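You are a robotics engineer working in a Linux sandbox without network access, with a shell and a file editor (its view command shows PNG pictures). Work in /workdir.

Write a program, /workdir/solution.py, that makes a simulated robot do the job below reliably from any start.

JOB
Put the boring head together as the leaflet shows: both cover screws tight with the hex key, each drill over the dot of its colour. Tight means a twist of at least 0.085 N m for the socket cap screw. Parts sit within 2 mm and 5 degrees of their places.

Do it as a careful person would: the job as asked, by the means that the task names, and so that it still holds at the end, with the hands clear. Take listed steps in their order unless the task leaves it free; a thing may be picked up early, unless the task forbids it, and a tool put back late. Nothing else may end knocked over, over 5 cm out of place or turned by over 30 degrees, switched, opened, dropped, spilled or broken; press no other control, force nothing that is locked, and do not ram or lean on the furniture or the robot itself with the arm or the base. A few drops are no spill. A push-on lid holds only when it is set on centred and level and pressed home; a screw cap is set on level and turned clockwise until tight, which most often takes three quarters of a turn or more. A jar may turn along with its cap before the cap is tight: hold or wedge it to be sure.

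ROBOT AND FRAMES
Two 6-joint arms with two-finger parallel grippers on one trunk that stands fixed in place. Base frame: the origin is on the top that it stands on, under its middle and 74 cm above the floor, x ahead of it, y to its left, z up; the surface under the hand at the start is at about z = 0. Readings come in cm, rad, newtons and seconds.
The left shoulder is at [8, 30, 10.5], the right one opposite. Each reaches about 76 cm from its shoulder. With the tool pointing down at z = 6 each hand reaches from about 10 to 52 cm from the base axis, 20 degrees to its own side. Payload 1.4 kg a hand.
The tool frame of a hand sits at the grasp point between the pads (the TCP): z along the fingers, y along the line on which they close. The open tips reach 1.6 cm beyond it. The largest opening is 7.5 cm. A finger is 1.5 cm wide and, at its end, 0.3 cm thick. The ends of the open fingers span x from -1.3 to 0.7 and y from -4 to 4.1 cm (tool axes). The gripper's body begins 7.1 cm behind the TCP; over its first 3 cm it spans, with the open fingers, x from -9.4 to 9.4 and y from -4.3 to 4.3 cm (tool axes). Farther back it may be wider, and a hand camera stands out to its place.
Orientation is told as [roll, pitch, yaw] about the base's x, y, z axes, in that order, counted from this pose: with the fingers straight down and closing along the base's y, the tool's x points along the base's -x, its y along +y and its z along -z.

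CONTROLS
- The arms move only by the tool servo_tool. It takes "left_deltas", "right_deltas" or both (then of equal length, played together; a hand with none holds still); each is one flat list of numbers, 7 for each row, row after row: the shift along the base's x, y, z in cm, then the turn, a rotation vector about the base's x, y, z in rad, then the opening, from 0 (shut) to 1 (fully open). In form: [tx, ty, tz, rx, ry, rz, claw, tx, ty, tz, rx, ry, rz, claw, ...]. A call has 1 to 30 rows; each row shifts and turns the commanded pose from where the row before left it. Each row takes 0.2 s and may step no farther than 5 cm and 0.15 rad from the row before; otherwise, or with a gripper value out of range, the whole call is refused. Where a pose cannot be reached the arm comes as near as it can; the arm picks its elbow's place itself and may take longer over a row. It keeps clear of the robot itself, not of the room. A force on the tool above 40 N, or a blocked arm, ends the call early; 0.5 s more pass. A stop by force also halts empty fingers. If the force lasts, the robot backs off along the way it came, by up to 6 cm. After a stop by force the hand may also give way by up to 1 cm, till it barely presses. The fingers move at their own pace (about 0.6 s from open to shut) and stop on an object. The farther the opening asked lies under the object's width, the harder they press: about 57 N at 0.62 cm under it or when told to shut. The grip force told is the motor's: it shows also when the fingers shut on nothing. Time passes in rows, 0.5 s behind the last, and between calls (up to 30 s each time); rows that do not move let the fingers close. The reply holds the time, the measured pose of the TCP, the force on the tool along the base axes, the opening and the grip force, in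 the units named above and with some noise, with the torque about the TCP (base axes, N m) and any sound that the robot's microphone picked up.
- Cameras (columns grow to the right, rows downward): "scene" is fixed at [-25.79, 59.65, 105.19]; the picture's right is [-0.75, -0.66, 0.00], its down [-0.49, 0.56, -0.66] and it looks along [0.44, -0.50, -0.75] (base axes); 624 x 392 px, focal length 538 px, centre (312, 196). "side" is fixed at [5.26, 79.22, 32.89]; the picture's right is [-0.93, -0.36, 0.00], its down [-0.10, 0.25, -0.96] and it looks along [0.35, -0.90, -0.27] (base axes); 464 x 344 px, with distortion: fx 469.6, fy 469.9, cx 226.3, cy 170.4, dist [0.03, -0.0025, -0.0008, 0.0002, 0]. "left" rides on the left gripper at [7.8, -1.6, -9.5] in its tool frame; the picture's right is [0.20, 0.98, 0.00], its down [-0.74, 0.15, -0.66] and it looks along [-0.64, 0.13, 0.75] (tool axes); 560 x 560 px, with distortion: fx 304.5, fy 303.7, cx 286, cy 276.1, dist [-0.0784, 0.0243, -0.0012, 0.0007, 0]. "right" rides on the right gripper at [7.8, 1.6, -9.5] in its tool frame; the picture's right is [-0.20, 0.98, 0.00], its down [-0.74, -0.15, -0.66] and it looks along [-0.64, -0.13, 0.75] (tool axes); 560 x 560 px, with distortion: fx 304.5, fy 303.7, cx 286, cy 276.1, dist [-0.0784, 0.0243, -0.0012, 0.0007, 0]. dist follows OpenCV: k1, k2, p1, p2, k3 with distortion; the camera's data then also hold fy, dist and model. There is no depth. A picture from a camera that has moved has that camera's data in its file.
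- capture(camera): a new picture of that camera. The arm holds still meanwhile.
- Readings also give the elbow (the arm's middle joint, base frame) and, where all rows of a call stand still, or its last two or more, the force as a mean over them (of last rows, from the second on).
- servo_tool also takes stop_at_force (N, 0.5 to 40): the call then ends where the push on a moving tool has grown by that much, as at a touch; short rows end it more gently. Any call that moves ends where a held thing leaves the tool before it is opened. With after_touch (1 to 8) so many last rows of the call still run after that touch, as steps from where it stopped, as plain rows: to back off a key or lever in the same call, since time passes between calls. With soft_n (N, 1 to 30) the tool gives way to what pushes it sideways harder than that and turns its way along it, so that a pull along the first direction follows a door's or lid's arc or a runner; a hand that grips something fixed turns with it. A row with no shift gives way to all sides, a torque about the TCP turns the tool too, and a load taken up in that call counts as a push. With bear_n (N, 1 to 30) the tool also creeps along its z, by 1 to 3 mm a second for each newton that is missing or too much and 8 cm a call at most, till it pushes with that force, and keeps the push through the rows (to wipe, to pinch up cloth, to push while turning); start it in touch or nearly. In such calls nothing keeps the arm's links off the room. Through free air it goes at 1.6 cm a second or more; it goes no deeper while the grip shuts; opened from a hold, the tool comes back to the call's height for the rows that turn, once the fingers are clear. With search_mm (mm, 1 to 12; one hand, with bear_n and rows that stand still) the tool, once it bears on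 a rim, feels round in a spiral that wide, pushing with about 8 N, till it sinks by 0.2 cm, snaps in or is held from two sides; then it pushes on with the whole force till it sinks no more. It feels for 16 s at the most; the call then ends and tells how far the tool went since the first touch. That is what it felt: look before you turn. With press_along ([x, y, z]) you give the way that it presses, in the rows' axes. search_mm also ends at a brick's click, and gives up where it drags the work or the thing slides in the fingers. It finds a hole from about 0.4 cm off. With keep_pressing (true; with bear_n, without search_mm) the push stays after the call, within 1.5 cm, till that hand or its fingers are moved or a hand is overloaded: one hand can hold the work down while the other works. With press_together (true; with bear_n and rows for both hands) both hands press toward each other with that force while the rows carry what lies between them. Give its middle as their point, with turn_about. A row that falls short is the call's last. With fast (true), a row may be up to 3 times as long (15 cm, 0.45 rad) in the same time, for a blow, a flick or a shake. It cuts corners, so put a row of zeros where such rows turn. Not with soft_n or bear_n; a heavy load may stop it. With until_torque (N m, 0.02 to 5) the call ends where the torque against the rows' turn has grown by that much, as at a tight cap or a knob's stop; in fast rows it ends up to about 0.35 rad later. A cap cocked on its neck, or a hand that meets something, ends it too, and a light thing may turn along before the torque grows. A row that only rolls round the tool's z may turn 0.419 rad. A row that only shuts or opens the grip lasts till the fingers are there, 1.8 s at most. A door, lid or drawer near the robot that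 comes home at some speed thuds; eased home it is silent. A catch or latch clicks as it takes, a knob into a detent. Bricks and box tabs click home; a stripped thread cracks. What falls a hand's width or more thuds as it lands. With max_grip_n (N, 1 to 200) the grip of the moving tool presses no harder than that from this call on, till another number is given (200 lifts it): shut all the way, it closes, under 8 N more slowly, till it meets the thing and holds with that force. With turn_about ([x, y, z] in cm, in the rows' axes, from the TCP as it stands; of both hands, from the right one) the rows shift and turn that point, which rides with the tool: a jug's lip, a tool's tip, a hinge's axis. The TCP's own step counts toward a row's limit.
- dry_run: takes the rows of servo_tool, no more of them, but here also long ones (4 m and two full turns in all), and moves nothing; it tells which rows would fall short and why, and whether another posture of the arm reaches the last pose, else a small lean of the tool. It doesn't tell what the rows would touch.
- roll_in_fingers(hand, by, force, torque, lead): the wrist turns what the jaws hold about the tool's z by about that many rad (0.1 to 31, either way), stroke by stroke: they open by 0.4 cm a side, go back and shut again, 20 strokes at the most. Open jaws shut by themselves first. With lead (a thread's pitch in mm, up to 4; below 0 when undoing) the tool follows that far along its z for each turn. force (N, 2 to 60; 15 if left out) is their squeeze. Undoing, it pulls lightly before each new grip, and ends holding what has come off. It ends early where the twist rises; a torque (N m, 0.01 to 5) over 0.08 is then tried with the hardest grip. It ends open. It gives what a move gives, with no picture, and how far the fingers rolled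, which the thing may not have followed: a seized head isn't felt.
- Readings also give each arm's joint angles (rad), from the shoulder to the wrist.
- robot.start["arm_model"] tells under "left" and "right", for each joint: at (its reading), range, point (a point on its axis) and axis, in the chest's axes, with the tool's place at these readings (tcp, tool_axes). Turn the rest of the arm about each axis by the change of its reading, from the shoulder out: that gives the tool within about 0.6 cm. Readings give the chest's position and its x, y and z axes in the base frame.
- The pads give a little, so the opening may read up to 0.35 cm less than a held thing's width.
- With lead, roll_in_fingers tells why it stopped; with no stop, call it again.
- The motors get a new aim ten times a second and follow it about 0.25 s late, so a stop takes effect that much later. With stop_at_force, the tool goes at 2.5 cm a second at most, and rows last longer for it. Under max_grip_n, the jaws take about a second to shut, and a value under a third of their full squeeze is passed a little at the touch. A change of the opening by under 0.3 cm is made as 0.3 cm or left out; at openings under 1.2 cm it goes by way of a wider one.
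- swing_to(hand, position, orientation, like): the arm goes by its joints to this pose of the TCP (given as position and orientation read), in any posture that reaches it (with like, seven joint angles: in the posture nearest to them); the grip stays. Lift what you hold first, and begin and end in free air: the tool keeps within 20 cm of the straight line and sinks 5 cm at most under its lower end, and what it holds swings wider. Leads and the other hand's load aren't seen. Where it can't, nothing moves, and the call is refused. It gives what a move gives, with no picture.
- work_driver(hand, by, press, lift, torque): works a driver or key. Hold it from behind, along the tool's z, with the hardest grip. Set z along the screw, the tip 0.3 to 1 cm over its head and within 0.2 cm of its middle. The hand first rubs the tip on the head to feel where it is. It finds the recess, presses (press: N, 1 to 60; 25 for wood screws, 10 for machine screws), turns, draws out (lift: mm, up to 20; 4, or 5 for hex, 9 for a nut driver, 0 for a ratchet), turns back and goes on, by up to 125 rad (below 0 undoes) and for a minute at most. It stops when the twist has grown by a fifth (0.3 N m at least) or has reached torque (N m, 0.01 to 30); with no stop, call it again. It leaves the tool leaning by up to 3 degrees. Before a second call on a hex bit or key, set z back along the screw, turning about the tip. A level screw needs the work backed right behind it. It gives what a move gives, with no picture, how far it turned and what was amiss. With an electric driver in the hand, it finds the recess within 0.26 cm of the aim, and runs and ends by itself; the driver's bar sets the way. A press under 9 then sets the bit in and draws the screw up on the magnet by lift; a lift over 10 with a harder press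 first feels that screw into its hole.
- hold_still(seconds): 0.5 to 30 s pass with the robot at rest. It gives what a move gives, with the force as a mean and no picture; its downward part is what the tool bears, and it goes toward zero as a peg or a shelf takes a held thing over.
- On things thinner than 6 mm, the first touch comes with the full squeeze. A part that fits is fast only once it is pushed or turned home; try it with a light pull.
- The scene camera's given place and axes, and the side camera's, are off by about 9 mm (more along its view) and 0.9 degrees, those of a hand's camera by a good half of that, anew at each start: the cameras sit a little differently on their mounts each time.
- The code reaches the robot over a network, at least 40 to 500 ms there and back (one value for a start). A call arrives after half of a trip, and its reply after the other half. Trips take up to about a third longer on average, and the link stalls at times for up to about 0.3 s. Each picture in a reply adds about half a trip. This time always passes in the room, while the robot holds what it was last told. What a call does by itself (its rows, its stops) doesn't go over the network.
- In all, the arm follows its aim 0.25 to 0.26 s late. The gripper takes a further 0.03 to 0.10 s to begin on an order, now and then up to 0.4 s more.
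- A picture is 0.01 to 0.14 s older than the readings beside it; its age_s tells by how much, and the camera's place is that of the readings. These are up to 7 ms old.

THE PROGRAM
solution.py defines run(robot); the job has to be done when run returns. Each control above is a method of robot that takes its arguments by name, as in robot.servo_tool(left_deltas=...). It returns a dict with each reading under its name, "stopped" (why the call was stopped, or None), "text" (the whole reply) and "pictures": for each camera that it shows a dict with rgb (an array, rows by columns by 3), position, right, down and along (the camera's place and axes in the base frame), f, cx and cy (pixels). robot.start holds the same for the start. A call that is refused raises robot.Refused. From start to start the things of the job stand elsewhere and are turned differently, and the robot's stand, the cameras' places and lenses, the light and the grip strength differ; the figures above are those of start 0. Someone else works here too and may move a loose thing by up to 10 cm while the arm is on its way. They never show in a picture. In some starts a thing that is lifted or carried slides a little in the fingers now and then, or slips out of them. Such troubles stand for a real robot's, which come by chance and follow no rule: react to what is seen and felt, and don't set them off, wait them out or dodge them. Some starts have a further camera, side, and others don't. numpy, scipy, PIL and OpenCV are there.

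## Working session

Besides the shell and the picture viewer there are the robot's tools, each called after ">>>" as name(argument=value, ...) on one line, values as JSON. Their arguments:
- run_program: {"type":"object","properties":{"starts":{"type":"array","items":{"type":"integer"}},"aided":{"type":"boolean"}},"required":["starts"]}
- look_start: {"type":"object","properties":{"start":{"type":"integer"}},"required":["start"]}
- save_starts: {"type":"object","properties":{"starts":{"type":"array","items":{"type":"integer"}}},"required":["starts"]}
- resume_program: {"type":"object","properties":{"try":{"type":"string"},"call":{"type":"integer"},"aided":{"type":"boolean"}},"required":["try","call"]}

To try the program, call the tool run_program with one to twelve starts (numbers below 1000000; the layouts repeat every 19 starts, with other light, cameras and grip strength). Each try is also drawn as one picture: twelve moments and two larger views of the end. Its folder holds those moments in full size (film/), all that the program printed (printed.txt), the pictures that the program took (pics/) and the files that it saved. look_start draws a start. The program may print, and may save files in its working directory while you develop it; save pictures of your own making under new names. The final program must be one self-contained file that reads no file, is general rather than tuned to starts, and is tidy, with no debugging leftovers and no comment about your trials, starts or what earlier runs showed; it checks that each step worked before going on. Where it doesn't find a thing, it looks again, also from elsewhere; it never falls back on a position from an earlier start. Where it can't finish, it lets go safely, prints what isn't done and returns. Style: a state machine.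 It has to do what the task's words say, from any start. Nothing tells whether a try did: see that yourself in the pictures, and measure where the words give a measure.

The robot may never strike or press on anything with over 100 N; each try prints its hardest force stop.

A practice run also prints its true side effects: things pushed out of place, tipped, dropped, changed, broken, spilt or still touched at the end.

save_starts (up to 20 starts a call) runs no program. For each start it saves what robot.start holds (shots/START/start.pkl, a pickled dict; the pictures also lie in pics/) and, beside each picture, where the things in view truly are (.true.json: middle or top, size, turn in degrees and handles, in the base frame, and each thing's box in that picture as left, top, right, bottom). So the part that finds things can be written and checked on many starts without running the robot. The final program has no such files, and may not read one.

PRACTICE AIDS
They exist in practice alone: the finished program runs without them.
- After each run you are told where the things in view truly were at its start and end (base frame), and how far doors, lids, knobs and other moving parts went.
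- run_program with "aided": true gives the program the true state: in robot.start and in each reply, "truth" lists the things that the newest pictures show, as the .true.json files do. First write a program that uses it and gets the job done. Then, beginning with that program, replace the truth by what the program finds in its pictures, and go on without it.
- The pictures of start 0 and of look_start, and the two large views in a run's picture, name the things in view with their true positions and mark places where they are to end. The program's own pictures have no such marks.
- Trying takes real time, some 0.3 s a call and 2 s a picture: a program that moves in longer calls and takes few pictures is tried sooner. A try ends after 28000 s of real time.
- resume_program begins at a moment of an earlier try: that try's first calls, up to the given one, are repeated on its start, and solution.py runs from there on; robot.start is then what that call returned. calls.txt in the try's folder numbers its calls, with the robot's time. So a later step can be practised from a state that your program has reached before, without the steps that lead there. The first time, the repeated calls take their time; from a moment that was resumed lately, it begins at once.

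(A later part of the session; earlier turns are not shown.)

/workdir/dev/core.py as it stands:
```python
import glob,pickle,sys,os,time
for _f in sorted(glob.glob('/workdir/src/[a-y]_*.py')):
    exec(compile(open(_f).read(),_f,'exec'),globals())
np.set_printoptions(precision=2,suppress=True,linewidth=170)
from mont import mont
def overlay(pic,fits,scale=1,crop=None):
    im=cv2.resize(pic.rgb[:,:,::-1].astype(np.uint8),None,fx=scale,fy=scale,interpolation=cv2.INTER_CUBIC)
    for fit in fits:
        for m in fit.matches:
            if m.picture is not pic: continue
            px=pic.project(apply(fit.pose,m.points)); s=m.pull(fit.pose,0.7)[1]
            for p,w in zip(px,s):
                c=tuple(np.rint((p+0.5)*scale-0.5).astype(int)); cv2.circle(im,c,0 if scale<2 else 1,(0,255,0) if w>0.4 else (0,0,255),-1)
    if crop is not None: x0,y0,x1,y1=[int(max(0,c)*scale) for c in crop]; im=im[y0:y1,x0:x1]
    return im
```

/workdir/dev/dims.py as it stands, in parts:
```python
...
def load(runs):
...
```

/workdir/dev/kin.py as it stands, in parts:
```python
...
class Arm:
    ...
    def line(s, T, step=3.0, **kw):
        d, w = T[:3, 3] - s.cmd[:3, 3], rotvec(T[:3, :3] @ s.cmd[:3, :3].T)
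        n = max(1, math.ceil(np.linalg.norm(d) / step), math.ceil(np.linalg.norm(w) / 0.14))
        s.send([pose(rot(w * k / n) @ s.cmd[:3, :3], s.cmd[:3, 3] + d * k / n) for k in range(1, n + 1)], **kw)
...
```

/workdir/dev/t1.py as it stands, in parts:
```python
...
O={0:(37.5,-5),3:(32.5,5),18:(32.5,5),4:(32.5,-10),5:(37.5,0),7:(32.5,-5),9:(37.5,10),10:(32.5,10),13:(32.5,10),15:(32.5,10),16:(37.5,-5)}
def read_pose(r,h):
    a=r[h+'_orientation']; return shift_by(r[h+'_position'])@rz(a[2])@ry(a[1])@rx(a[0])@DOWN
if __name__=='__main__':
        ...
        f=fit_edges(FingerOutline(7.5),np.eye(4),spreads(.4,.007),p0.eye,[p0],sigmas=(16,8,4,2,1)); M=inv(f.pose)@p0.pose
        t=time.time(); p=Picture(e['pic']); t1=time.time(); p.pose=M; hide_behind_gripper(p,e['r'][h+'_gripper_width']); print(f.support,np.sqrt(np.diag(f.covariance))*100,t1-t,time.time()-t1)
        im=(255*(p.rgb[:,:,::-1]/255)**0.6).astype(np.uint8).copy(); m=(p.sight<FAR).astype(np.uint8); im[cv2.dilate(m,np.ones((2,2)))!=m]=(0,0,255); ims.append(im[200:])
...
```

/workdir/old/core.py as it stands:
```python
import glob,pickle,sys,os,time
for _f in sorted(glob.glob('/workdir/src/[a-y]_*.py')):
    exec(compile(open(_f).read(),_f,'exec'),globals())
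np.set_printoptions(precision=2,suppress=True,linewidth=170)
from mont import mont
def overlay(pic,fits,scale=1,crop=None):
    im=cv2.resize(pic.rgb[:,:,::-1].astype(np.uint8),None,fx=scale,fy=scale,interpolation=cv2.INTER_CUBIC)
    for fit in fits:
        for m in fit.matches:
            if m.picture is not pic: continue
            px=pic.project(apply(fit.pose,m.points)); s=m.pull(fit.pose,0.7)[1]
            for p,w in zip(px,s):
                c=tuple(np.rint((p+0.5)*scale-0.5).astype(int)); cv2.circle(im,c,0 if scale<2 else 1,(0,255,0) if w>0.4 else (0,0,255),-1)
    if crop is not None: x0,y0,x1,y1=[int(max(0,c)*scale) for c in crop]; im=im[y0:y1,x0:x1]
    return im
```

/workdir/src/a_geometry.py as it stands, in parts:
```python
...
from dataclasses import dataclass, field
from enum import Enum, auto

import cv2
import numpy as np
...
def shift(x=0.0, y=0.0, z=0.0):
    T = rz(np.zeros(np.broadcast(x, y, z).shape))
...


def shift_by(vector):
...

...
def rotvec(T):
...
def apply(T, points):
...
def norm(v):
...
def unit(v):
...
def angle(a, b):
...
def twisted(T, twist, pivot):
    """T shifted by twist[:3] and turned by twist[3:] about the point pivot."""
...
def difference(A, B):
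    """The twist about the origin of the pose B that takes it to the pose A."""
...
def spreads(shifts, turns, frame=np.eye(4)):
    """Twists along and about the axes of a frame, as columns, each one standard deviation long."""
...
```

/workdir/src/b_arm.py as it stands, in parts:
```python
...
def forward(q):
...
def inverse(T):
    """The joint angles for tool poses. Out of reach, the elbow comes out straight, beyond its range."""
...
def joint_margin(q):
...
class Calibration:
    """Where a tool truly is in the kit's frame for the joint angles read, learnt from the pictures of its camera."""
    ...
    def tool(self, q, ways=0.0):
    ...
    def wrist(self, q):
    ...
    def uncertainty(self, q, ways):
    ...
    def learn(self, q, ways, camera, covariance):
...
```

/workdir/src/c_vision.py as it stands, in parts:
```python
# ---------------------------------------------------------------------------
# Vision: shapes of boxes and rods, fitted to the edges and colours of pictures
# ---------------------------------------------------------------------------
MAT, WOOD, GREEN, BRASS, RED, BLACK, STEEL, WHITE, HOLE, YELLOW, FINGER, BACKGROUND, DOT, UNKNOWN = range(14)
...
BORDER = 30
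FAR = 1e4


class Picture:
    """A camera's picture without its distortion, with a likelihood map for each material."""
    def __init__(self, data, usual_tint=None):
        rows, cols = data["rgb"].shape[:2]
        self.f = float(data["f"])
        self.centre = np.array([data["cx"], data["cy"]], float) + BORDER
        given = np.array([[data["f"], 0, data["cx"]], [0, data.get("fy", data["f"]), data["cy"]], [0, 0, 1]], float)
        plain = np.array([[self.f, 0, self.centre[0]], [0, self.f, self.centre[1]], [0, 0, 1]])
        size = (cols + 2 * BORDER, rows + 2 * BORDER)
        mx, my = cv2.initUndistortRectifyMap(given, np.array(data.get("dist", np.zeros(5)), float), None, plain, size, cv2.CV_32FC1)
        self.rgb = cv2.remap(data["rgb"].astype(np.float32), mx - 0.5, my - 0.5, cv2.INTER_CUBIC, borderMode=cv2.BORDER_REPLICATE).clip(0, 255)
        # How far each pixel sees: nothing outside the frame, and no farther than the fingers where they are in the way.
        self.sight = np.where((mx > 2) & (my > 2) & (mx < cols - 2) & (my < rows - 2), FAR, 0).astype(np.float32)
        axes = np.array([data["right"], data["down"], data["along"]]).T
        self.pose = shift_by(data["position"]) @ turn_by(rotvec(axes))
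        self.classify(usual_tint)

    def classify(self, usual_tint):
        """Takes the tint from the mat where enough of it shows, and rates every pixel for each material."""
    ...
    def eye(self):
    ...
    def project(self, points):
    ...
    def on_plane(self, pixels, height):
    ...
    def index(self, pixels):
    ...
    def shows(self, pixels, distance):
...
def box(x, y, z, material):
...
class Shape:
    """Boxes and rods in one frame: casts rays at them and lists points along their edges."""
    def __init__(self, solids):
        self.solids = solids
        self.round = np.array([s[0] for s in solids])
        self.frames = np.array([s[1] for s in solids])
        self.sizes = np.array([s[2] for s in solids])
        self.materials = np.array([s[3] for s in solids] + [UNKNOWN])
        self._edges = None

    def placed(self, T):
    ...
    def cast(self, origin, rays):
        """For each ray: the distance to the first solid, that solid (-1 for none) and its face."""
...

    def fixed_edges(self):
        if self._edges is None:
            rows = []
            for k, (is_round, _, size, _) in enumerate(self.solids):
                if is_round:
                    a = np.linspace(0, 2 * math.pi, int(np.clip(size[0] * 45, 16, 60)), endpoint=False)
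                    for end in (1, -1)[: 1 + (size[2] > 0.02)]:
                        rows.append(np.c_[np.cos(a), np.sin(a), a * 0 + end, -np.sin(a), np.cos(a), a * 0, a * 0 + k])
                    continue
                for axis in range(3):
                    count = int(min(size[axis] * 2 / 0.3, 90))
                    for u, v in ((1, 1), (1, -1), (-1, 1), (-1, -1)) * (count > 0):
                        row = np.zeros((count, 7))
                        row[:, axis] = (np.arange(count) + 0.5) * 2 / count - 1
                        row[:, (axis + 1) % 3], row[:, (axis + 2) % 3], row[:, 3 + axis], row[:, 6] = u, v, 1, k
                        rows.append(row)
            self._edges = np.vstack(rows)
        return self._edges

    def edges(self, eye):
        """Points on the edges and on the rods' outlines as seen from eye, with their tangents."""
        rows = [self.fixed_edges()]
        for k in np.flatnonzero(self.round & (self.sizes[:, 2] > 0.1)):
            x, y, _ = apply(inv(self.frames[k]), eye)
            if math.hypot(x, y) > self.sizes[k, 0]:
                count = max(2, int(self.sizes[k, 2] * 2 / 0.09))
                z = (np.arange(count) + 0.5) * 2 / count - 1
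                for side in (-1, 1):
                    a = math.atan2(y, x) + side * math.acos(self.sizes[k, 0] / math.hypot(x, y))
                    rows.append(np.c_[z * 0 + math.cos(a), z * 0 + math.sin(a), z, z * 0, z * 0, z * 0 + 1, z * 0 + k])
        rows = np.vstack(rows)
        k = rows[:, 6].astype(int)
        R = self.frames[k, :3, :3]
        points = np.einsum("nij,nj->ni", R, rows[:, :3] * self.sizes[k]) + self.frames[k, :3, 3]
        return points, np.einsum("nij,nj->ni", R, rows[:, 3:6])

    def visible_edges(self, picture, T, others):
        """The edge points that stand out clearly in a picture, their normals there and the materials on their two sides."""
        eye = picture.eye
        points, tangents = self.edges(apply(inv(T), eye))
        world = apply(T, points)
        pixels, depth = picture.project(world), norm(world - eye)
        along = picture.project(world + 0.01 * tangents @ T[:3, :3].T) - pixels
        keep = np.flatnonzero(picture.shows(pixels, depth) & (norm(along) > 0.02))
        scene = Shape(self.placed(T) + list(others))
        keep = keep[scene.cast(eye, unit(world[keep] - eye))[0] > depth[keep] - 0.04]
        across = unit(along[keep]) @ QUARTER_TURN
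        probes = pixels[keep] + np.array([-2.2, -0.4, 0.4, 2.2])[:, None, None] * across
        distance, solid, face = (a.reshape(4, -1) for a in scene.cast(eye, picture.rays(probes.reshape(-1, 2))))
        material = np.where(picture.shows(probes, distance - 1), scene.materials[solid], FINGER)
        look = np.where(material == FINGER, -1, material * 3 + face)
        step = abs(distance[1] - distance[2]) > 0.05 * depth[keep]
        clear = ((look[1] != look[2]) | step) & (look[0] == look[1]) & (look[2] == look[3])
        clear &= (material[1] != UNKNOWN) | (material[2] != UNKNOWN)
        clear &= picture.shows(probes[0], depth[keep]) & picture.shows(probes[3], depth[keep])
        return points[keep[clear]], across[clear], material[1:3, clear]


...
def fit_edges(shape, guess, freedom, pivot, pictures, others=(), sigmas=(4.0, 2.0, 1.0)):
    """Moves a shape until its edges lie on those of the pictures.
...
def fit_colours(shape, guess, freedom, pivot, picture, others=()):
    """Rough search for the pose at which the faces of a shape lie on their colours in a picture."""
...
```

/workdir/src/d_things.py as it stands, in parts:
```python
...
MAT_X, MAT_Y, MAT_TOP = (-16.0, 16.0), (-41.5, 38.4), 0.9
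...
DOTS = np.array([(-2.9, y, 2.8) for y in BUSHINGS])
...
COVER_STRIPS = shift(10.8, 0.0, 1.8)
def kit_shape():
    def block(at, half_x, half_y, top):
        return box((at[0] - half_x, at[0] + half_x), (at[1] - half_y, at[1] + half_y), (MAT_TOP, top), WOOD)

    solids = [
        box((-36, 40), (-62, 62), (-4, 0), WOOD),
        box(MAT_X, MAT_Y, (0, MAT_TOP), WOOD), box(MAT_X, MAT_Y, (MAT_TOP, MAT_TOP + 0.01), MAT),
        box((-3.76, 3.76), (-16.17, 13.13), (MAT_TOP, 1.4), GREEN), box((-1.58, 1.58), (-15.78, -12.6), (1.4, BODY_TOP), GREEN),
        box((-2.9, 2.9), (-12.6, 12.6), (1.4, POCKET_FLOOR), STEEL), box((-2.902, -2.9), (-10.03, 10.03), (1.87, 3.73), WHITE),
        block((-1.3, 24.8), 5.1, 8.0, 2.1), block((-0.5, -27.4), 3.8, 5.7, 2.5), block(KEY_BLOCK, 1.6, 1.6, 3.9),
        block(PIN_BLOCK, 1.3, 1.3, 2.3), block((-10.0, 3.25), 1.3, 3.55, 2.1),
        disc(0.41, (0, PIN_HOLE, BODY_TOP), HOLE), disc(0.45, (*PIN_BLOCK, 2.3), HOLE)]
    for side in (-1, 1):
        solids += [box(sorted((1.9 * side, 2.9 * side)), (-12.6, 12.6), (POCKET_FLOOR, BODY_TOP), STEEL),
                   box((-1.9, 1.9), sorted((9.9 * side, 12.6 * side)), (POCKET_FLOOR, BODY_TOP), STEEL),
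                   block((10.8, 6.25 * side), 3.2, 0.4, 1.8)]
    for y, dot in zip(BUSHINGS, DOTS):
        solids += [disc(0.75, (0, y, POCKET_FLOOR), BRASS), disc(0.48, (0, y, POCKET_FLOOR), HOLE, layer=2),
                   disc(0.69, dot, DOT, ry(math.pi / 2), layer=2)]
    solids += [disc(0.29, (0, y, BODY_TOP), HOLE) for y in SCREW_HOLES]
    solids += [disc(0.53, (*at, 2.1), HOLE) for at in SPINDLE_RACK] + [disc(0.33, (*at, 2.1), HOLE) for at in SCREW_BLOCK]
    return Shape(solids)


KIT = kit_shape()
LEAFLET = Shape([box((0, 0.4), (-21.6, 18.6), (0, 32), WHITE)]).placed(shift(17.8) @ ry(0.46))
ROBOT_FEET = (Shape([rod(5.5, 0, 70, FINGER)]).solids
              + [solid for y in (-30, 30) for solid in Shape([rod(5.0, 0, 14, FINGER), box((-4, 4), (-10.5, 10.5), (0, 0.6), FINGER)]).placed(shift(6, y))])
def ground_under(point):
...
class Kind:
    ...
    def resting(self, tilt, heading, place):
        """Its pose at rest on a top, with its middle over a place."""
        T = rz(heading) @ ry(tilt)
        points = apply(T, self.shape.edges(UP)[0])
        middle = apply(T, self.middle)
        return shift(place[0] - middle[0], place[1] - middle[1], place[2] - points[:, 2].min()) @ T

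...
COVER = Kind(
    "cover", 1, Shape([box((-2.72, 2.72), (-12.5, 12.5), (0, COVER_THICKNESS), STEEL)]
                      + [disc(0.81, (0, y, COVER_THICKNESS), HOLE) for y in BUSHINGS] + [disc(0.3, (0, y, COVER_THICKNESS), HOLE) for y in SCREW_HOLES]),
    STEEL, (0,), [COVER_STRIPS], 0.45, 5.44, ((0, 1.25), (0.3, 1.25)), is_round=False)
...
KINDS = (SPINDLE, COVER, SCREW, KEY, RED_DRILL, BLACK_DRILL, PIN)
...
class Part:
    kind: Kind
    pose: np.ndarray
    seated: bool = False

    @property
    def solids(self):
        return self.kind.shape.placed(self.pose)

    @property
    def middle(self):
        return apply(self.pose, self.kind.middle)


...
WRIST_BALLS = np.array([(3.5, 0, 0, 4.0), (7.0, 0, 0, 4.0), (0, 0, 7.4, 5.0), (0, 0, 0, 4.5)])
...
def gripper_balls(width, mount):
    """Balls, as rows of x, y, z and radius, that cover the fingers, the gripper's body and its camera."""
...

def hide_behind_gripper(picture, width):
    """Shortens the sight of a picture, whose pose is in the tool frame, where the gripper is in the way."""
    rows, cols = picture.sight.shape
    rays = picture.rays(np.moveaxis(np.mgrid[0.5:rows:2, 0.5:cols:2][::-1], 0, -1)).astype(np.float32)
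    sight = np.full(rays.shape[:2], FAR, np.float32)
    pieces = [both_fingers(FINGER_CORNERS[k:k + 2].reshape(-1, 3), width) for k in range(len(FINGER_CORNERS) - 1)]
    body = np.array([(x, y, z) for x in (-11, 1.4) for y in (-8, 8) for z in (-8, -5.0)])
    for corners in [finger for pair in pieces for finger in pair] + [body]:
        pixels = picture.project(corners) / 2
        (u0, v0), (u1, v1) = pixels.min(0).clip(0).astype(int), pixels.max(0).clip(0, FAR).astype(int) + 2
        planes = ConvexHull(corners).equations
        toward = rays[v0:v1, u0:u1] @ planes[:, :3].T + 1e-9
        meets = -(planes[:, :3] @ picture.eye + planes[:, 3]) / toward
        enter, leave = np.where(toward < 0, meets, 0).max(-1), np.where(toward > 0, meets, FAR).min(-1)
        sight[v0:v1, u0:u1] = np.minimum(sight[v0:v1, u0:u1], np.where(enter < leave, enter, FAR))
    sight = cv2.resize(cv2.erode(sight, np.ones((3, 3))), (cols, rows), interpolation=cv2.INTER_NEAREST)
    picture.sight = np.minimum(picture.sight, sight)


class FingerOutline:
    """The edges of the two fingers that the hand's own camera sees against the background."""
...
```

View /workdir/v/a.png

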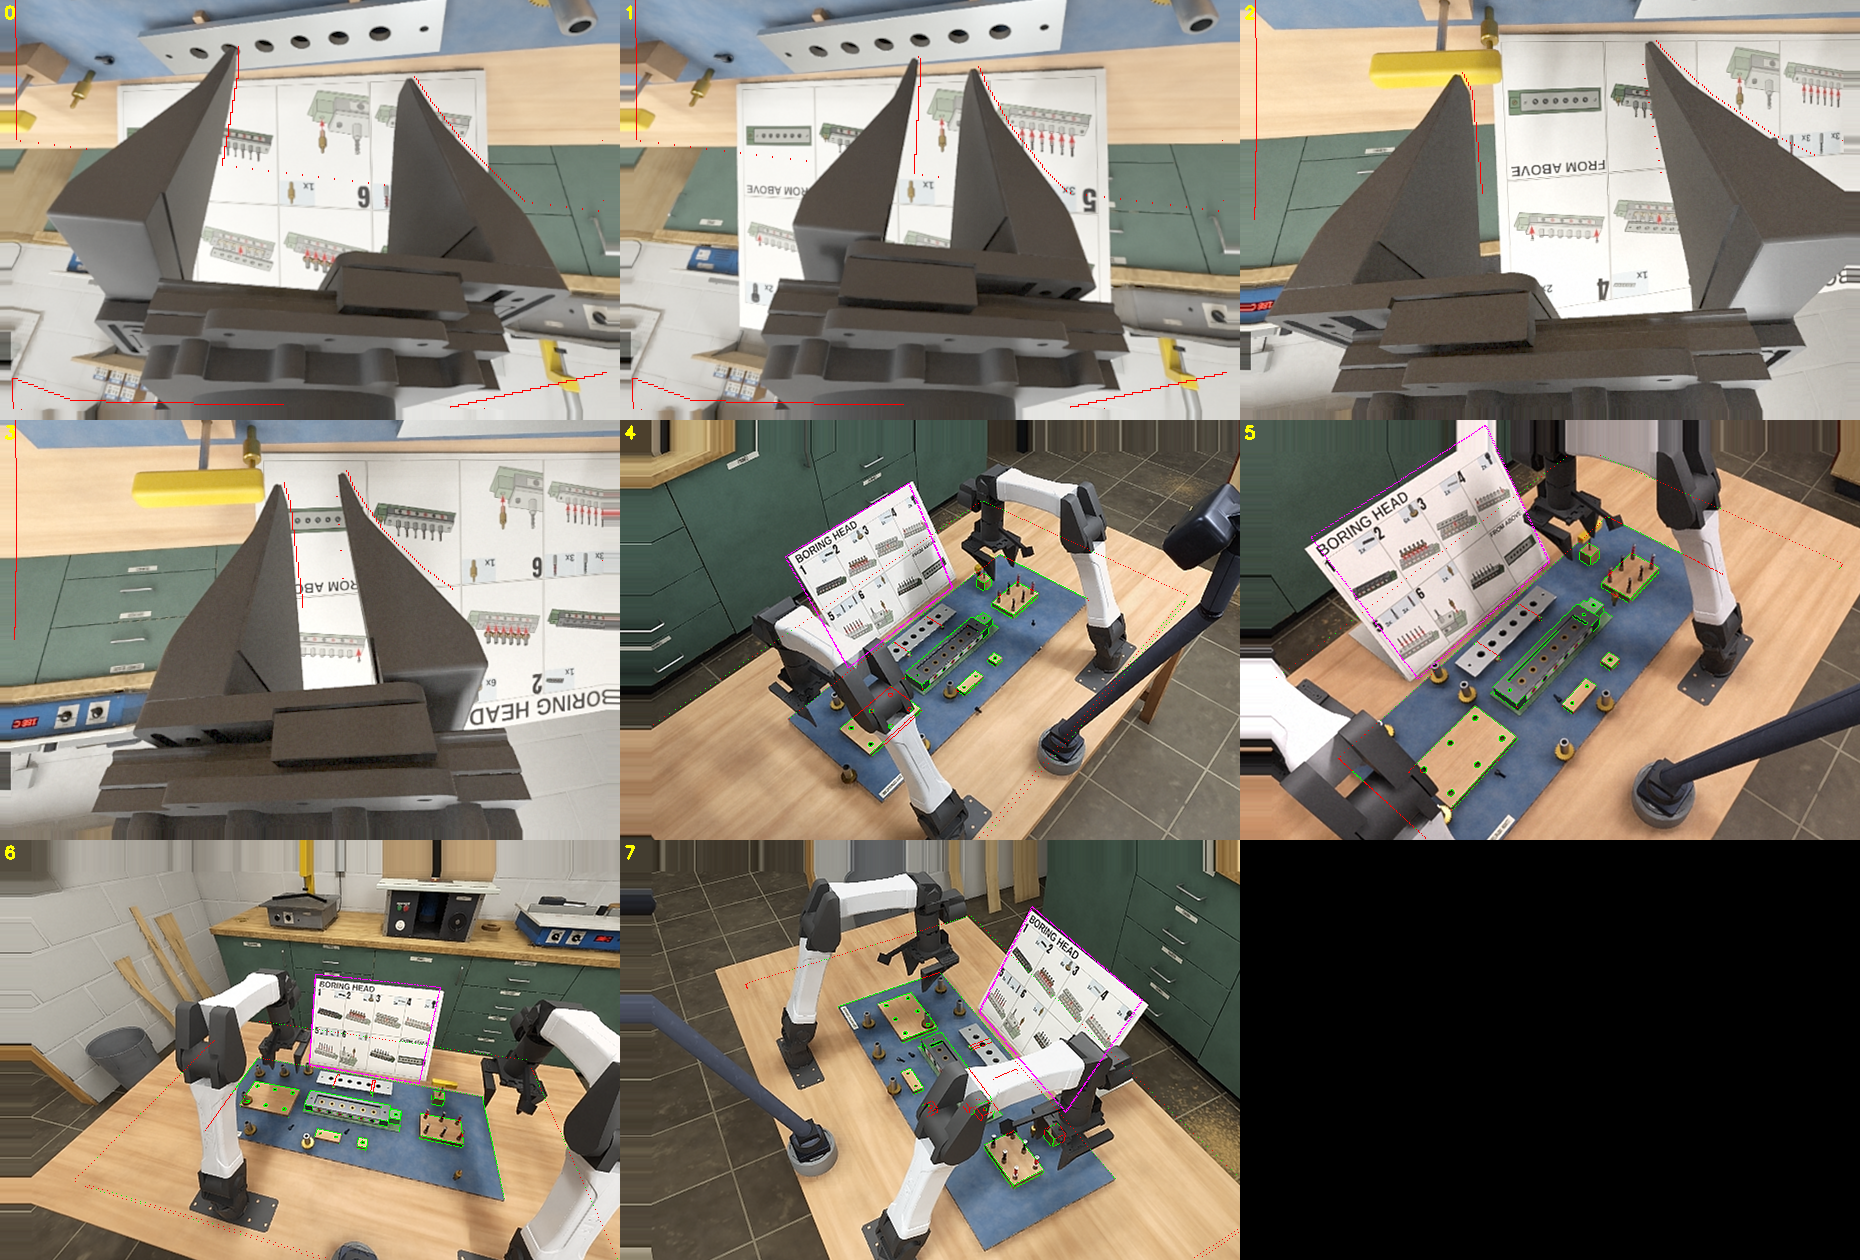

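```bash
cd /workdir; python - <<'E'
s=open('src/c_vision.py').read()
s=s.replace('''            for k, (is_round, _, size, _) in enumerate(self.solids):
                if is_round:
                    a = np.linspace''','''            for k, (is_round, _, size, _) in enumerate(self.solids):
                if size.max() > BACKDROP_SIZE:
                    continue
                if is_round:
                    a = np.linspace''')
s=s.replace("FAR = 1e4\n","FAR = 1e4\nBACKDROP_SIZE = 50      # a solid larger than this is backdrop: its edges aren't used\n")
open('src/c_vision.py','w').write(s)
s=open('src/d_things.py').read()
s=s.replace("(-21.6, 18.6), (0, 32), WHITE)]).placed(shift(17.8) @ ry(0.46))","(-24, 22), (0, 34), UNKNOWN)]).placed(shift(17.6) @ ry(0.45))")
s=s.replace("box((-36, 40), (-62, 62), (-4, 0), WOOD)","box((-50, 40), (-70, 70), (-4, 0), WOOD)")
s=s.replace('''def hide_behind_gripper(picture, width):
    """Shortens the sight of a picture, whose pose is in the tool frame, where the gripper is in the way."""
''','''def hide_behind_gripper(picture, width):
    """Shortens the sight of a picture, whose pose is in the tool frame, where the gripper is in the way."""
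''')
open('src/d_things.py','w').write(s)
E
cat > src/e_hand.py <<'E'
# ---------------------------------------------------------------------------
# A hand: its readings, its moves and its camera
# ---------------------------------------------------------------------------

FULL_OPENING = 7.5
ROWS_PER_CALL = 30


class Trouble(Exception):
    """A step did not go as it should."""


class Hand:
    def __init__(self, robot, name, kit_in_base):
        self.robot, self.name = robot, name
        self.joints, self.ways = None, np.zeros(6)
        self.note(robot.start)
        self.claw = self.width / FULL_OPENING
        self.held = None        # the part between the fingers, with its pose in the tool frame
        picture = Picture(robot.start["pictures"][name])
        self.tint, self.mount_freedom, self.mount_fits = picture.tint, spreads(0.4, 0.007), 0
        picture.pose = inv(self.reading) @ picture.pose
        self.calibration = Calibration(inv(kit_in_base) @ SHOULDERS[name], picture.pose)
        self.find_fingers(picture)

    def note(self, reply):
        self.reply = reply
        roll, pitch, yaw = reply[self.name + "_orientation"]
        self.reading = shift_by(reply[self.name + "_position"]) @ rz(yaw) @ ry(pitch) @ rx(roll) @ DOWN
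        joints = inverse(inv(SHOULDERS[self.name]) @ self.reading)
        if self.joints is not None:
            self.ways = np.clip(self.ways + (joints - self.joints) / 0.004, -1, 1)
        self.joints = joints
        self.width = reply[self.name + "_gripper_width"]

    @property
    def pose(self):
        return self.calibration.tool(self.joints, self.ways)

    def as_read(self, direction):
        """A direction in the kit's frame, in the axes of the robot's rows."""
        return (self.reading @ inv(self.pose))[:3, :3] @ direction

    def send(self, steps, **options):
        rows = np.c_[steps, np.full(len(steps), self.claw)]
        self.note(self.robot.servo_tool(**{self.name + "_deltas": rows.ravel().tolist()}, **options))
        return self.reply["stopped"]

    def drive(self, path, step=3.5, turn=0.12, **options):
        """Moves through a dense path of joint angles, from where the arm has got to. Tells why it stopped, if it did."""
        path = np.vstack([self.joints, path])
        poses = forward(path)
        steps = difference(poses[1:], poses[:-1])
        progress = np.r_[0, np.cumsum(np.maximum(norm(steps[:, :3]) / step, norm(steps[:, 3:]) / turn) + 1e-9)]
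        marks = np.linspace(0, progress[-1], math.ceil(progress[-1]) + 1)
        poses = forward(np.array([np.interp(marks, progress, column) for column in path.T]).T)
        steps = difference(poses[1:], poses[:-1])
        for first in range(0, len(steps), ROWS_PER_CALL):
            if self.send(steps[first:first + ROWS_PER_CALL], **options):
                break
        return self.reply["stopped"]

    def slide(self, target, step=2.0, **options):
        """Moves the tool along a straight line."""
        start = self.pose
        poses = twisted(start, np.linspace(0, 1, 13)[1:, None] * difference(target, start), start[:3, 3])
        ways = np.clip(self.ways + (self.calibration.joints(target, self.ways) - self.joints) / 0.004, -1, 1)
        path = self.calibration.joints(poses, ways)
        if joint_margin(path).min() < -0.02:
            raise Trouble(f"the {self.name} arm is at the end of its reach")
        return self.drive(path, step, **options)

    def settle(self, target, tolerance=0.04, point=(0, 0, 0), tries=4):
        """Corrects the tool's pose until a point of the tool is where the target puts it."""
        for _ in range(tries):
            if norm(apply(target, point) - apply(self.pose, point)) < tolerance and norm(difference(target, self.pose)[3:]) < 0.012:
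                return
            if self.slide(target):
                raise Trouble(f"the {self.name} hand met something")

    def open_to(self, width, **options):
        self.claw = min(width / FULL_OPENING, 1.0)
        self.send(np.zeros((1, 6)), **options)

    def balls(self, width=None):
        """Balls that cover the hand and what it holds, in the tool frame."""
        balls = gripper_balls(self.width if width is None else width, self.calibration.mount)
        if self.held and width is None:
            points = apply(self.held.pose, self.held.kind.shape.edges(UP)[0][::3])
            balls = np.vstack([balls, np.c_[points, np.zeros(len(points))]])
        return balls

    def find_fingers(self, picture):
        """Refines the camera's place on the hand from the outline of the fingers."""
        sigmas = (16, 8, 4, 2, 1) if self.mount_fits == 0 else (2, 1)
        fit = fit_edges(FingerOutline(self.width), np.eye(4), self.mount_freedom, picture.eye, [picture], sigmas=sigmas)
        if fit.support > 0.6:
            picture.pose = self.calibration.mount = inv(fit.pose) @ picture.pose
            self.mount_freedom = np.linalg.cholesky(fit.covariance + spreads(0.003, 0.0002) ** 2)
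            self.mount_fits += 1

    def capture(self):
        """A new picture, with its pose in the tool frame."""
        picture = Picture(self.robot.capture(camera=self.name)["pictures"][self.name], self.tint)
        self.tint, picture.pose = picture.tint, self.calibration.mount
        if self.mount_fits < 6 and not self.held:
            self.find_fingers(picture)
        hide_behind_gripper(picture, self.width)
        return picture


E
cat > src/f_planning.py <<'E'
# ---------------------------------------------------------------------------
# Planning: ways through the room, and grasps that serve at both ends of a carry
# ---------------------------------------------------------------------------

BERTH = 2.0             # kept from everything on the way, where the two ends allow it
JOINT_RESERVE = 0.07
LEANS = np.radians(np.arange(-105, 106, 5))


def clearance(room, hand, joints, balls):
    """How far the hand and its wrist stay from everything in the room, for rows of joint angles."""
    tools, small = hand.calibration.tool(joints), balls[:, 3] < 1
    large = np.concatenate([apply(tools, balls[~small, :3]), apply(hand.calibration.wrist(joints), WRIST_BALLS[:, :3])], -2)
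    radii = np.r_[balls[~small, 3], WRIST_BALLS[:, 3]]
    return np.minimum((room.distance(apply(tools, balls[small, :3]), BERTH + 0.5) - balls[small, 3]).min(-1),
                      (room.distance(large, BERTH + radii.max()) - radii).min(-1))


def sweep(joints):
    """How far the hand has gone at each point of a path of joint angles."""
    corners = apply(forward(joints), [(0, 0, 2), (8, 0, -10), (-9, 0, -6)])
    return np.r_[0, np.cumsum(norm(np.diff(corners, axis=0)).max(1))]


def densify(corners, spacing=0.8):
    legs = [np.linspace(a, b, math.ceil(sweep(np.linspace(a, b, 5))[-1] / spacing) + 1)[1:] for a, b in zip(corners, corners[1:])]
    return np.vstack([corners[0]] + legs)


def raised(joints, height):
    """Joint angles with the tool higher up, leaning outward as far as the arm needs for it."""
    T = shift(z=height) @ forward(joints)
    outward = apply(rz(joints[0]), (0, -1, 0))
    options = inverse(twisted(T, np.linspace(0, 0.6, 13)[:, None] * np.r_[0, 0, 0, outward], T[:3, 3]))
    good = np.flatnonzero(joint_margin(options) > min(JOINT_RESERVE, joint_margin(joints) - 1e-6))
    return options[good[0]] if len(good) else joints - (0, height / 45, 0, 0, 0, 0)


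def find_route(room, hand, goal):
    """A path of joint angles from where the hand is to a goal, as short as a good berth allows."""
    start, balls = hand.joints, hand.balls()
    ends = clearance(room, hand, np.array([start, goal]), balls)
    heights = (0, 2, 4, 7, 11)
    options = [[start, raised(start, a), raised(goal, b), goal] for a in heights for b in heights]
    options += [[start, raised(start, a), raised((start + goal) / 2, b), raised(goal, a), goal] for a in heights[1:] for b in (8, 14, 20)]
    random = np.random.default_rng(0)
    for _ in range(60):
        via = raised((start + goal) / 2, 8) + random.normal(0, 0.3, 6)
        options.append([start, raised(start, random.choice(heights)), via.clip(JOINTS_LOW + 0.1, JOINTS_HIGH - 0.1),
                        raised(goal, random.choice(heights)), goal])
    best, best_cost = None, math.inf
    for k, corners in enumerate(options):
        if best is not None and k >= len(options) - 60 and best_cost < 1.5 * sweep(best)[-1]:
            break
        if sweep(np.array(corners))[-1] > best_cost:
            continue
        path = densify(corners)
        gone = sweep(path)
        if gone[-1] < best_cost:
            clear = clearance(room, hand, path, balls)
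            wanted = np.minimum(BERTH, np.minimum(ends[0] + 0.35 * gone, ends[1] + 0.35 * (gone[-1] - gone)))
            cost = gone[-1] + 25 * np.maximum(wanted - clear, 0).sum()
            if cost < best_cost and (clear > np.minimum(wanted - 0.25, wanted / 2)).all():
                best, best_cost = path, cost
    if best is None:
        raise Trouble(f"the {hand.name} hand finds no clear way")
    return best


@dataclass(eq=False)
class Station:
    """A pose at which a part is taken or left, and how far straight up from there the hand must be able to go."""
    pose: np.ndarray
    lift: float
    spins: np.ndarray       # the turns about the part's axis at which the fingers may hold it there


def station(kind, T, lift):
    """Turns a round part's frame so that its y axis is level, and lists the spins that make sense."""
    tilt = float(angle(T[:3, 2], UP))
    if kind.is_round:
        T = shift_by(T[:3, 3]) @ rz(math.atan2(T[1, 2], T[0, 2])) @ ry(tilt)
    return Station(T, lift, np.arange(0, 2 * math.pi, math.pi / 12 if kind.is_round and tilt < 0.3 else math.pi))


def part_in_tool(kind, lean, pad):
    """The pose in the tool frame of a part that is held with the tool leaning off its axis, toward the camera's side."""
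    return shift(pad[0], 0, pad[1]) @ DOWN @ ry(lean) @ shift(z=-kind.hold)


def approach_opening(kind):
    return min(kind.width + 1.2, FULL_OPENING)


def station_costs(room, hand, kind, at, holds):
    """The cost of serving a station with each hold and spin; infinite where the arm can't or the hand would touch."""
    tools = at.pose @ rz(at.spins) @ inv(holds)[:, None]
    joints = hand.calibration.joints(shift(z=np.linspace(0, at.lift, 3))[:, None, None] @ tools)
    margin = joint_margin(joints).min(0)
    costs = np.full(margin.shape, np.inf)
    good = (margin > JOINT_RESERVE) & (tools[..., 2, 2] < -0.3) & (hand.calibration.wrist(joints[0])[..., 2, 3] > 10)
    if good.any():
        joints = joints[:, good]
        clear = clearance(room, hand, joints, hand.balls(approach_opening(kind))).min(0)
        tilt = np.arccos(-tools[good][:, 2, 2])
        cost = (5 * np.maximum(0.3 - margin[good], 0) + 2 * np.maximum(0.8 - clear, 0) + tilt ** 2
                + 0.3 * joints[0, :, 4] ** 2 + 0.1 * joints[0, :, 5] ** 2)
        costs[good] = np.where(clear > 0.02, cost, np.inf)
    return costs


E
cat > src/g_bench.py <<'E'
# ---------------------------------------------------------------------------
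# The bench: what is known of the things on it, kept up to date from every picture
# ---------------------------------------------------------------------------

SEARCH_X, SEARCH_Y = (-28.0, 24.0), (-54.0, 52.0)
PARKED = {"left": np.array([1.15, 0.0, 1.75, 1.1, 0.0, 0.0]), "right": np.array([-1.15, 0.0, 1.75, 1.1, 0.0, 0.0])}
LOOKOUTS = ((13, 17, 0.0), (20, 20, 0.25), (29, 19, 0.35), (38, 17, 0.45), (25, 15, 0.0))   # reach, height and lean of the tool


def locate_kit(data):
    """The kit's frame in the base frame, from a picture of a fixed camera, or None."""
    picture = Picture(data)
    pixels = np.argwhere((picture.likelihood[MAT] > 0.5) & (picture.sight > 0))[:, ::-1]
    points = picture.on_plane(pixels, MAT_TOP)
    points = points[(points[:, 0] > 5) & (points[:, 0] < 80) & (abs(points[:, 1]) < 70)]
    if len(points) < 200:
        return None
    T = shift(*np.median(points[:, :2], 0))
    scenery = COVER.shape.placed(COVER_STRIPS)
    for shifts, turn in (((4, 7, 0), 0.12), ((1.5, 2, 0), 0.03)):
        T = fit_colours(Shape(KIT.solids + scenery), T, spreads(shifts, (0, 0, turn)), T[:3, 3], picture)
    fit = fit_edges(KIT, T, spreads((1, 1, 0.6), (0.01, 0.01, 0.03)), T[:3, 3], [picture], Shape(scenery).placed(T), (5, 3, 2, 1))
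    return shift(*fit.pose[:2, 3]) @ rz(math.atan2(fit.pose[1, 0], fit.pose[0, 0])) if fit.support > 0.4 else None


def rest_freedom(T, spread=0.4):
    """How far from a guess a part at rest may be."""
    tilt = angle(T[:3, 2], UP)
    heading = rz(math.atan2(T[1, 2], T[0, 2]))
    if min(tilt, math.pi - tilt) < 0.3:
        return spreads((spread, spread, 0.08), (0.015, 0.015, 0.08))
    return spreads((spread, spread, 0.1), (0.05, 0.12, 0.25), heading)


class Spotter:
    """Finds parts in a picture where the known things don't explain its colours."""

    def __init__(self, picture, known):
        self.picture, self.known = picture, list(known)
        backdrop = np.maximum(picture.likelihood[MAT], picture.likelihood[WOOD]) + 0.03
        self.evidence = {m: np.log((picture.likelihood[m] + 0.03) / backdrop).clip(-0.4 if m in (STEEL, HOLE) else -1.5, 1.5)
                         for m in (BRASS, RED, BLACK, YELLOW, STEEL, HOLE)}
        self.free = (picture.sight >= FAR).astype(np.uint8)
        self.cover_up([s for s in self.known if s[3] not in (MAT, WOOD)])

    def cover_up(self, solids):
        for solid in solids:
            points = Shape([solid]).edges(UP)[0]
            points = points[apply(inv(self.picture.pose), points)[:, 2] > 1]
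            if len(points):
                hull = cv2.convexHull(np.rint(self.picture.project(points)).astype(np.int32))
                cv2.fillConvexPoly(self.free, hull, 0)
                cv2.polylines(self.free, [hull], True, 0, 5)

    def blobs(self, colour):
        """The places on the bench of the unexplained patches of a colour, the largest first."""
        mask = (self.evidence[colour] > 0.9) & (self.picture.likelihood[colour] > 0.15) & (self.free > 0)
        _, labels, stats, centres = cv2.connectedComponentsWithStats(cv2.morphologyEx(mask.astype(np.uint8), cv2.MORPH_CLOSE, np.ones((3, 3))))
        places = self.picture.on_plane(centres[1:], 2.0)
        distances = norm(places - self.picture.eye)
        areas = stats[1:, cv2.CC_STAT_AREA] * (distances / self.picture.f) ** 2
        good = (areas > 0.25) & (areas < 30) & (distances < 60)
        good &= (places[:, 0] > SEARCH_X[0]) & (places[:, 0] < SEARCH_X[1]) & (places[:, 1] > SEARCH_Y[0]) & (places[:, 1] < SEARCH_Y[1])
        return [(centres[k + 1], labels == k + 1) for k in np.argsort(-areas)[:12] if good[k]]

    def guesses(self, kind, pixel):
        """The poses at rest in which a part would show its colour at a pixel."""
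        coloured = kind.shape.frames[kind.shape.materials[:-1] == kind.colour, :3, 3].mean(0)
        for T in kind.sockets:
            if norm(self.picture.on_plane(pixel, apply(T, coloured)[2]) - apply(T, coloured)) < 2.5:
                yield T, 0.0
        ground = ground_under(self.picture.on_plane(pixel, 2.0))
        for tilt in kind.tilts:
            for heading in np.arange(0, 2 * math.pi, math.pi / 8) if 0 < tilt < math.pi else (0.0,):
                T = kind.resting(tilt, heading, (0, 0, 0))
                mark = apply(T, coloured)
                level = ground_under(self.picture.on_plane(pixel, mark[2] + min(ground, MAT_TOP)) - mark) if tilt == 0 else ground
                yield shift_by(self.picture.on_plane(pixel, mark[2] + level) - mark) @ T, 0.2 * kind.width + 0.2

    def rate(self, kind, T, play):
        """How well a part's colours match the picture, at the best of a few small shifts."""
        picture, shape = self.picture, Shape(kind.shape.placed(T))
        pixels = picture.project(apply(T, kind.shape.fixed_edges_points()))
        low, high = pixels.min(0), pixels.max(0)
        spacing = max(1.0, math.sqrt(np.prod(high - low) / 500))
        rays = picture.rays(np.mgrid[low[0]:high[0]:spacing, low[1]:high[1]:spacing].reshape(2, -1).T)
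        distance, solid, _ = shape.cast(picture.eye, rays)
        points, materials = (picture.eye + rays * distance[:, None])[solid >= 0], shape.materials[solid[solid >= 0]]
        shifts = np.mgrid[-3:4, -3:4, 0:1].reshape(3, -1).T * play / 2
        score = np.zeros(len(shifts))
        for material in set(materials):
            where = picture.index(picture.project(points[materials == material] + shifts[:, None]))
            score += (self.evidence[material][where] * self.free[where]).sum(1)
        return score.max() * spacing ** 2 * (1.15 if play == 0 else 1), shift_by(shifts[score.argmax()]) @ T

    def parts(self, kinds):
        for colour in sorted({kind.colour for kind in kinds} - {STEEL}):
            for pixel, patch in self.blobs(colour):
                if self.free[patch].mean() < 0.5:
                    continue
                rated = [(*self.rate(kind, T, play), kind) for kind in KINDS if kind.colour == colour for T, play in self.guesses(kind, pixel)]
                rated.sort(key=lambda row: -row[0])
                fits = [(fit_edges(kind.shape, T, rest_freedom(T, 0.25), apply(T, kind.middle), [self.picture], self.known, (3, 1.5, 1)), score, kind)
                        for score, T, kind in rated[:3] if score > 0.75 * rated[0][0] > 0]
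                fits = [row for row in fits if row[0].support > 0.55 and row[0].count >= 20]
                if fits:
                    fit, _, kind = max(fits, key=lambda row: row[0].support * row[1])
                    part = Part(kind, fit.pose)
                    self.known += part.solids
                    self.cover_up(part.solids)
                    yield part, fit


class Bench:
    def __init__(self, robot, kit_in_base):
        self.hands = [Hand(robot, name, kit_in_base) for name in ("left", "right")]
        self.fixtures = KIT.solids + LEAFLET + Shape(ROBOT_FEET).placed(inv(kit_in_base))
        self.parts = [Part(COVER, COVER_STRIPS)]
        self.redness = np.zeros(len(DOTS))
        self.surveyed = False
        self.cells = np.mgrid[SEARCH_X[0]:SEARCH_X[1]:2, SEARCH_Y[0]:SEARCH_Y[1]:2].reshape(2, -1).T
        self.cells = np.c_[self.cells, [ground_under(cell) + 0.4 for cell in self.cells]]
        off_mat = np.maximum(abs(self.cells[:, :2] - (0, np.mean(MAT_Y))) - (MAT_X[1], np.ptp(MAT_Y) / 2), 0)
        self.interest = np.exp(-norm(off_mat) / 4) * (Shape(self.fixtures).distance(self.cells, 1) > 0)
        self.unseen = self.interest.copy()

    def solids(self, without=None):
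        return [solid for part in self.parts if part is not without for solid in part.solids]

    def room(self, without=None):
        """Everything that a hand has to keep off. Loose parts get a skin, as they tip over at a touch."""
        solids = self.fixtures + ([] if self.surveyed else [box((-20, 17), (-45, 45), (0, 10.5), UNKNOWN)])
        for part in self.parts:
            if part is not without:
                solids += [(is_round, frame, size + (0 if part.seated else 0.25), material)
                           for is_round, frame, size, material in part.solids if size.min() > 0.02]
        return Shape(solids)

    def travel(self, hand, goal, without=None):
        """Takes a hand to joint angles by a clear way, after parking the other one."""
        for other in self.hands:
            if other is not hand and abs(other.joints - PARKED[other.name]).max() > 0.15:
                self.follow(other, find_route(self.room(), other, PARKED[other.name]))
        self.follow(hand, find_route(self.room(without), hand, goal))

    def follow(self, hand, path):
        """The last stretch is a call of its own where it leads close to things: it starts from where the arm truly got."""
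        gone = sweep(path)
        tight = clearance(self.room(), hand, path[-1:], hand.balls())[0] < BERTH
        for leg in np.split(path[1:], [np.searchsorted(gone[1:], gone[-1] - 3.5)] if tight else []):
            if len(leg) and hand.drive(leg):
                raise Trouble(f"the {hand.name} hand met something on its way")

    def look(self, hand):
        """Takes a picture, finds the camera's pose from the kit, and what the hand holds in it."""
        picture = hand.capture()
        calibration = hand.calibration
        picture.pose = hand.pose @ calibration.mount
        covariance = calibration.uncertainty(hand.joints, hand.ways)
        doubt = math.sqrt(np.trace(covariance[3:, 3:])) * picture.f
        others = self.fixtures[len(KIT.solids):] + self.solids()
        if hand.held:
            others += hand.held.kind.shape.placed(hand.pose @ hand.held.pose)
        if doubt > 6:
            T = fit_colours(KIT, np.eye(4), np.linalg.cholesky(covariance), picture.eye, picture, others)
            picture.pose = inv(T) @ picture.pose
        fit = fit_edges(KIT, np.eye(4), 2.5 * np.linalg.cholesky(covariance), picture.eye, [picture], others, (6, 3, 2, 1) if doubt > 2 else (2.5, 1.5, 1))
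        picture.trusted = doubt < 4
        if fit.support > 0.55 and fit.count > (300 if doubt > 6 else 60):
            picture.pose, picture.trusted = inv(fit.pose) @ picture.pose, True
            calibration.learn(hand.joints, hand.ways, picture.pose, fit.covariance)
        else:
            picture.pose = hand.pose @ calibration.mount
        return picture

    def take_stock(self, picture):
        """Follows the loose parts that a picture should show, forgets those that are gone and adds new ones."""
        if not picture.trusted:
            return
        for part in [part for part in self.parts if not part.seated]:
            distance = norm(part.middle - picture.eye)
            fit = fit_edges(part.kind.shape, part.pose, rest_freedom(part.pose), part.middle, [picture],
                            self.fixtures + self.solids(part), (4, 2, 1))
            if fit.count >= 20 and fit.support > 0.5:
                part.misses = 0
                if distance < part.seen_from * 1.2:
                    part.pose, part.seen_from = fit.pose, distance
            elif fit.count >= 40 and fit.support < 0.35 and distance < 45:
                self.parts.remove(part)
                self.unseen = np.maximum(self.unseen, self.interest * (norm(self.cells - part.middle) < 14))
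        for part, _ in Spotter(picture, self.fixtures + self.solids()).parts(KINDS):
            part.seen_from = norm(part.middle - picture.eye)
            self.parts.append(part)
        scene = Shape(self.fixtures + self.solids())
        clear = self.in_sight(picture, scene, self.cells)
        self.unseen[clear] *= 1 - 0.9 * self.view_quality(picture, self.cells[clear])
        clear = self.in_sight(picture, scene, DOTS) & (unit(picture.eye - DOTS)[:, 0] < -0.25)
        pixels = picture.project(DOTS[clear])
        self.redness[clear] += picture.rate(pixels, RED) - picture.rate(pixels, BLACK)

    @staticmethod
    def in_sight(picture, scene, points):
        distance = norm(points - picture.eye)
        return picture.shows(picture.project(points), distance) & (scene.cast(picture.eye, unit(points - picture.eye))[0] > distance - 0.1)

    @staticmethod
    def view_quality(picture, points):
        toward = picture.eye - points
        return np.interp(norm(toward), (35, 55), (1, 0)) * np.interp(unit(toward)[:, 2], (0.35, 0.6), (0, 1))

    def best_lookout(self, sample):
        """The hand and the joint angles from which most of what is still unseen shows, for the least travel."""
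        room, best = self.room(), (0.0, None, None)
        cells, unseen = self.cells[self.unseen > 0.01], self.unseen[self.unseen > 0.01]
        for hand in self.hands:
            poses = np.array([rz(azimuth) @ shift(reach, 0, height - 10.5) @ ry(-lean) @ rz(roll) @ DOWN for reach, height, lean in LOOKOUTS
                              for azimuth in np.arange(-1.2, 1.21, 0.3) for roll in (-0.7, 0, 0.7)])
            joints = inverse(poses)
            joints = joints[(joint_margin(joints) > JOINT_RESERVE) & (clearance(room, hand, joints, hand.balls()) >= BERTH - 0.2)]
            sample.pose = hand.calibration.mount
            for q, T in zip(joints, hand.calibration.tool(joints)):
                sample.pose = T @ hand.calibration.mount
                gain = unseen @ (self.view_quality(sample, cells) * sample.shows(sample.project(cells), FAR / 2))
                best = max(best, (gain / (3 + abs(q - hand.joints).max()), hand, q), key=lambda row: row[0])
        return best


E
python - <<'E'
s=open('/workdir/src/d_things.py').read()
s=s.replace('''    seated: bool = False

''','''    seated: bool = False
    seen_from: float = math.inf     # the distance from which its pose was measured

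''')
s=s.replace("points = apply(T, self.shape.edges(UP)[0])","points = apply(T, self.shape.outline)")
open('/workdir/src/d_things.py','w').write(s)
s=open('/workdir/src/c_vision.py').read()
a=s.index('    def fixed_edges(self):'); b=s.index('    def edges(self, eye):')
s=s[:a]+'''    @cached_property
    def fixed_edges(self):
        """Rows of a point on an edge, in units of its solid's size, the edge's tangent and the solid's number."""
        rows = []
        for k, (is_round, _, size, _) in enumerate(self.solids):
            if is_round:
                a = np.linspace(0, 2 * math.pi, int(np.clip(size[0] * 45, 16, 60)), endpoint=False)
                for end in (1, -1)[: 1 + (size[2] > 0.02)]:
                    rows.append(np.c_[np.cos(a), np.sin(a), a * 0 + end, -np.sin(a), np.cos(a), a * 0, a * 0 + k])
            elif size.max() < BACKDROP_SIZE:
                for axis in range(3):
                    count = int(min(size[axis] * 2 / 0.3, 90))
                    for u, v in ((1, 1), (1, -1), (-1, 1), (-1, -1)) * (count > 0):
                        row = np.zeros((count, 7))
                        row[:, axis] = (np.arange(count) + 0.5) * 2 / count - 1
                        row[:, (axis + 1) % 3], row[:, (axis + 2) % 3], row[:, 3 + axis], row[:, 6] = u, v, 1, k
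                        rows.append(row)
        return np.vstack(rows)

    @cached_property
    def outline(self):
        return self.place_rows(self.fixed_edges)[0]

    def place_rows(self, rows):
        k = rows[:, 6].astype(int)
        R = self.frames[k, :3, :3]
        return np.einsum("nij,nj->ni", R, rows[:, :3] * self.sizes[k]) + self.frames[k, :3, 3], np.einsum("nij,nj->ni", R, rows[:, 3:6])

'''+s[b:]
s=s.replace("rows = [self.fixed_edges()]","rows = [self.fixed_edges]").replace("        self._edges = None\n","")
a=s.index("        rows = np.vstack(rows)\n        k = rows"); b=s.index("    def visible_edges")
s=s[:a]+"        return self.place_rows(np.vstack(rows))\n\n"+s[b:]
s=s.replace("        self.classify(usual_tint)\n","        self.trusted = False    # whether the pose is good enough to measure things by\n        self.classify(usual_tint)\n")
open('/workdir/src/c_vision.py','w').write(s)
for f,a,b in (('e_hand','shape.edges(UP)[0][::3]','shape.outline[::3]'),('g_bench','Shape([solid]).edges(UP)[0]','Shape([solid]).outline'),('g_bench','kind.shape.fixed_edges_points()','kind.shape.outline'),('g_bench','                part.misses = 0\n',''),('a_geometry','from enum import Enum, auto\n','from enum import Enum, auto\nfrom functools import cached_property\n')):
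    s=open(f'/workdir/src/{f}.py').read(); assert a in s; open(f'/workdir/src/{f}.py','w').write(s.replace(a,b))
E
cat > dev/t2.py <<'E'
from t1 import *
for i in range(19):
    s=pickle.load(open(f'../shots/{i}/start.pkl','rb')); t=time.time(); T=locate_kit(s['pictures']['scene'])
    print(i,None if T is None else (T[:2,3]-O.get(i,(37.5,5)),np.degrees(rotvec(T))[2].round(1)),round(time.time()-t,2))
E
cd dev; python t2.py
```

```text
0 (array([-1.77, -0.08]), np.float64(0.4)) 1.14
1 None 0.79
2 None 0.82
3 None 0.88
4 (array([-0.16,  0.12]), np.float64(-0.0)) 1.13
5 (array([-0.01, -0.16]), np.float64(0.3)) 1.13
6 (array([-0.07, -0.67]), np.float64(0.6)) 1.06
7 (array([-0.7 , -0.11]), np.float64(-0.1)) 0.77
8 (array([-1.53, -1.49]), np.float64(0.2)) 0.77
9 (array([-0.95,  1.62]), np.float64(0.6)) 0.86
10 (array([0.34, 0.98]), np.float64(0.0)) 0.91
11 None 0.86
12 None 0.69
13 None 1.01
14 None 0.82
15 (array([0.71, 1.61]), np.float64(-0.5)) 1.13
16 None 0.83
17 (array([ 0.58, -0.46]), np.float64(0.8)) 1.06
18 None 0.77
```

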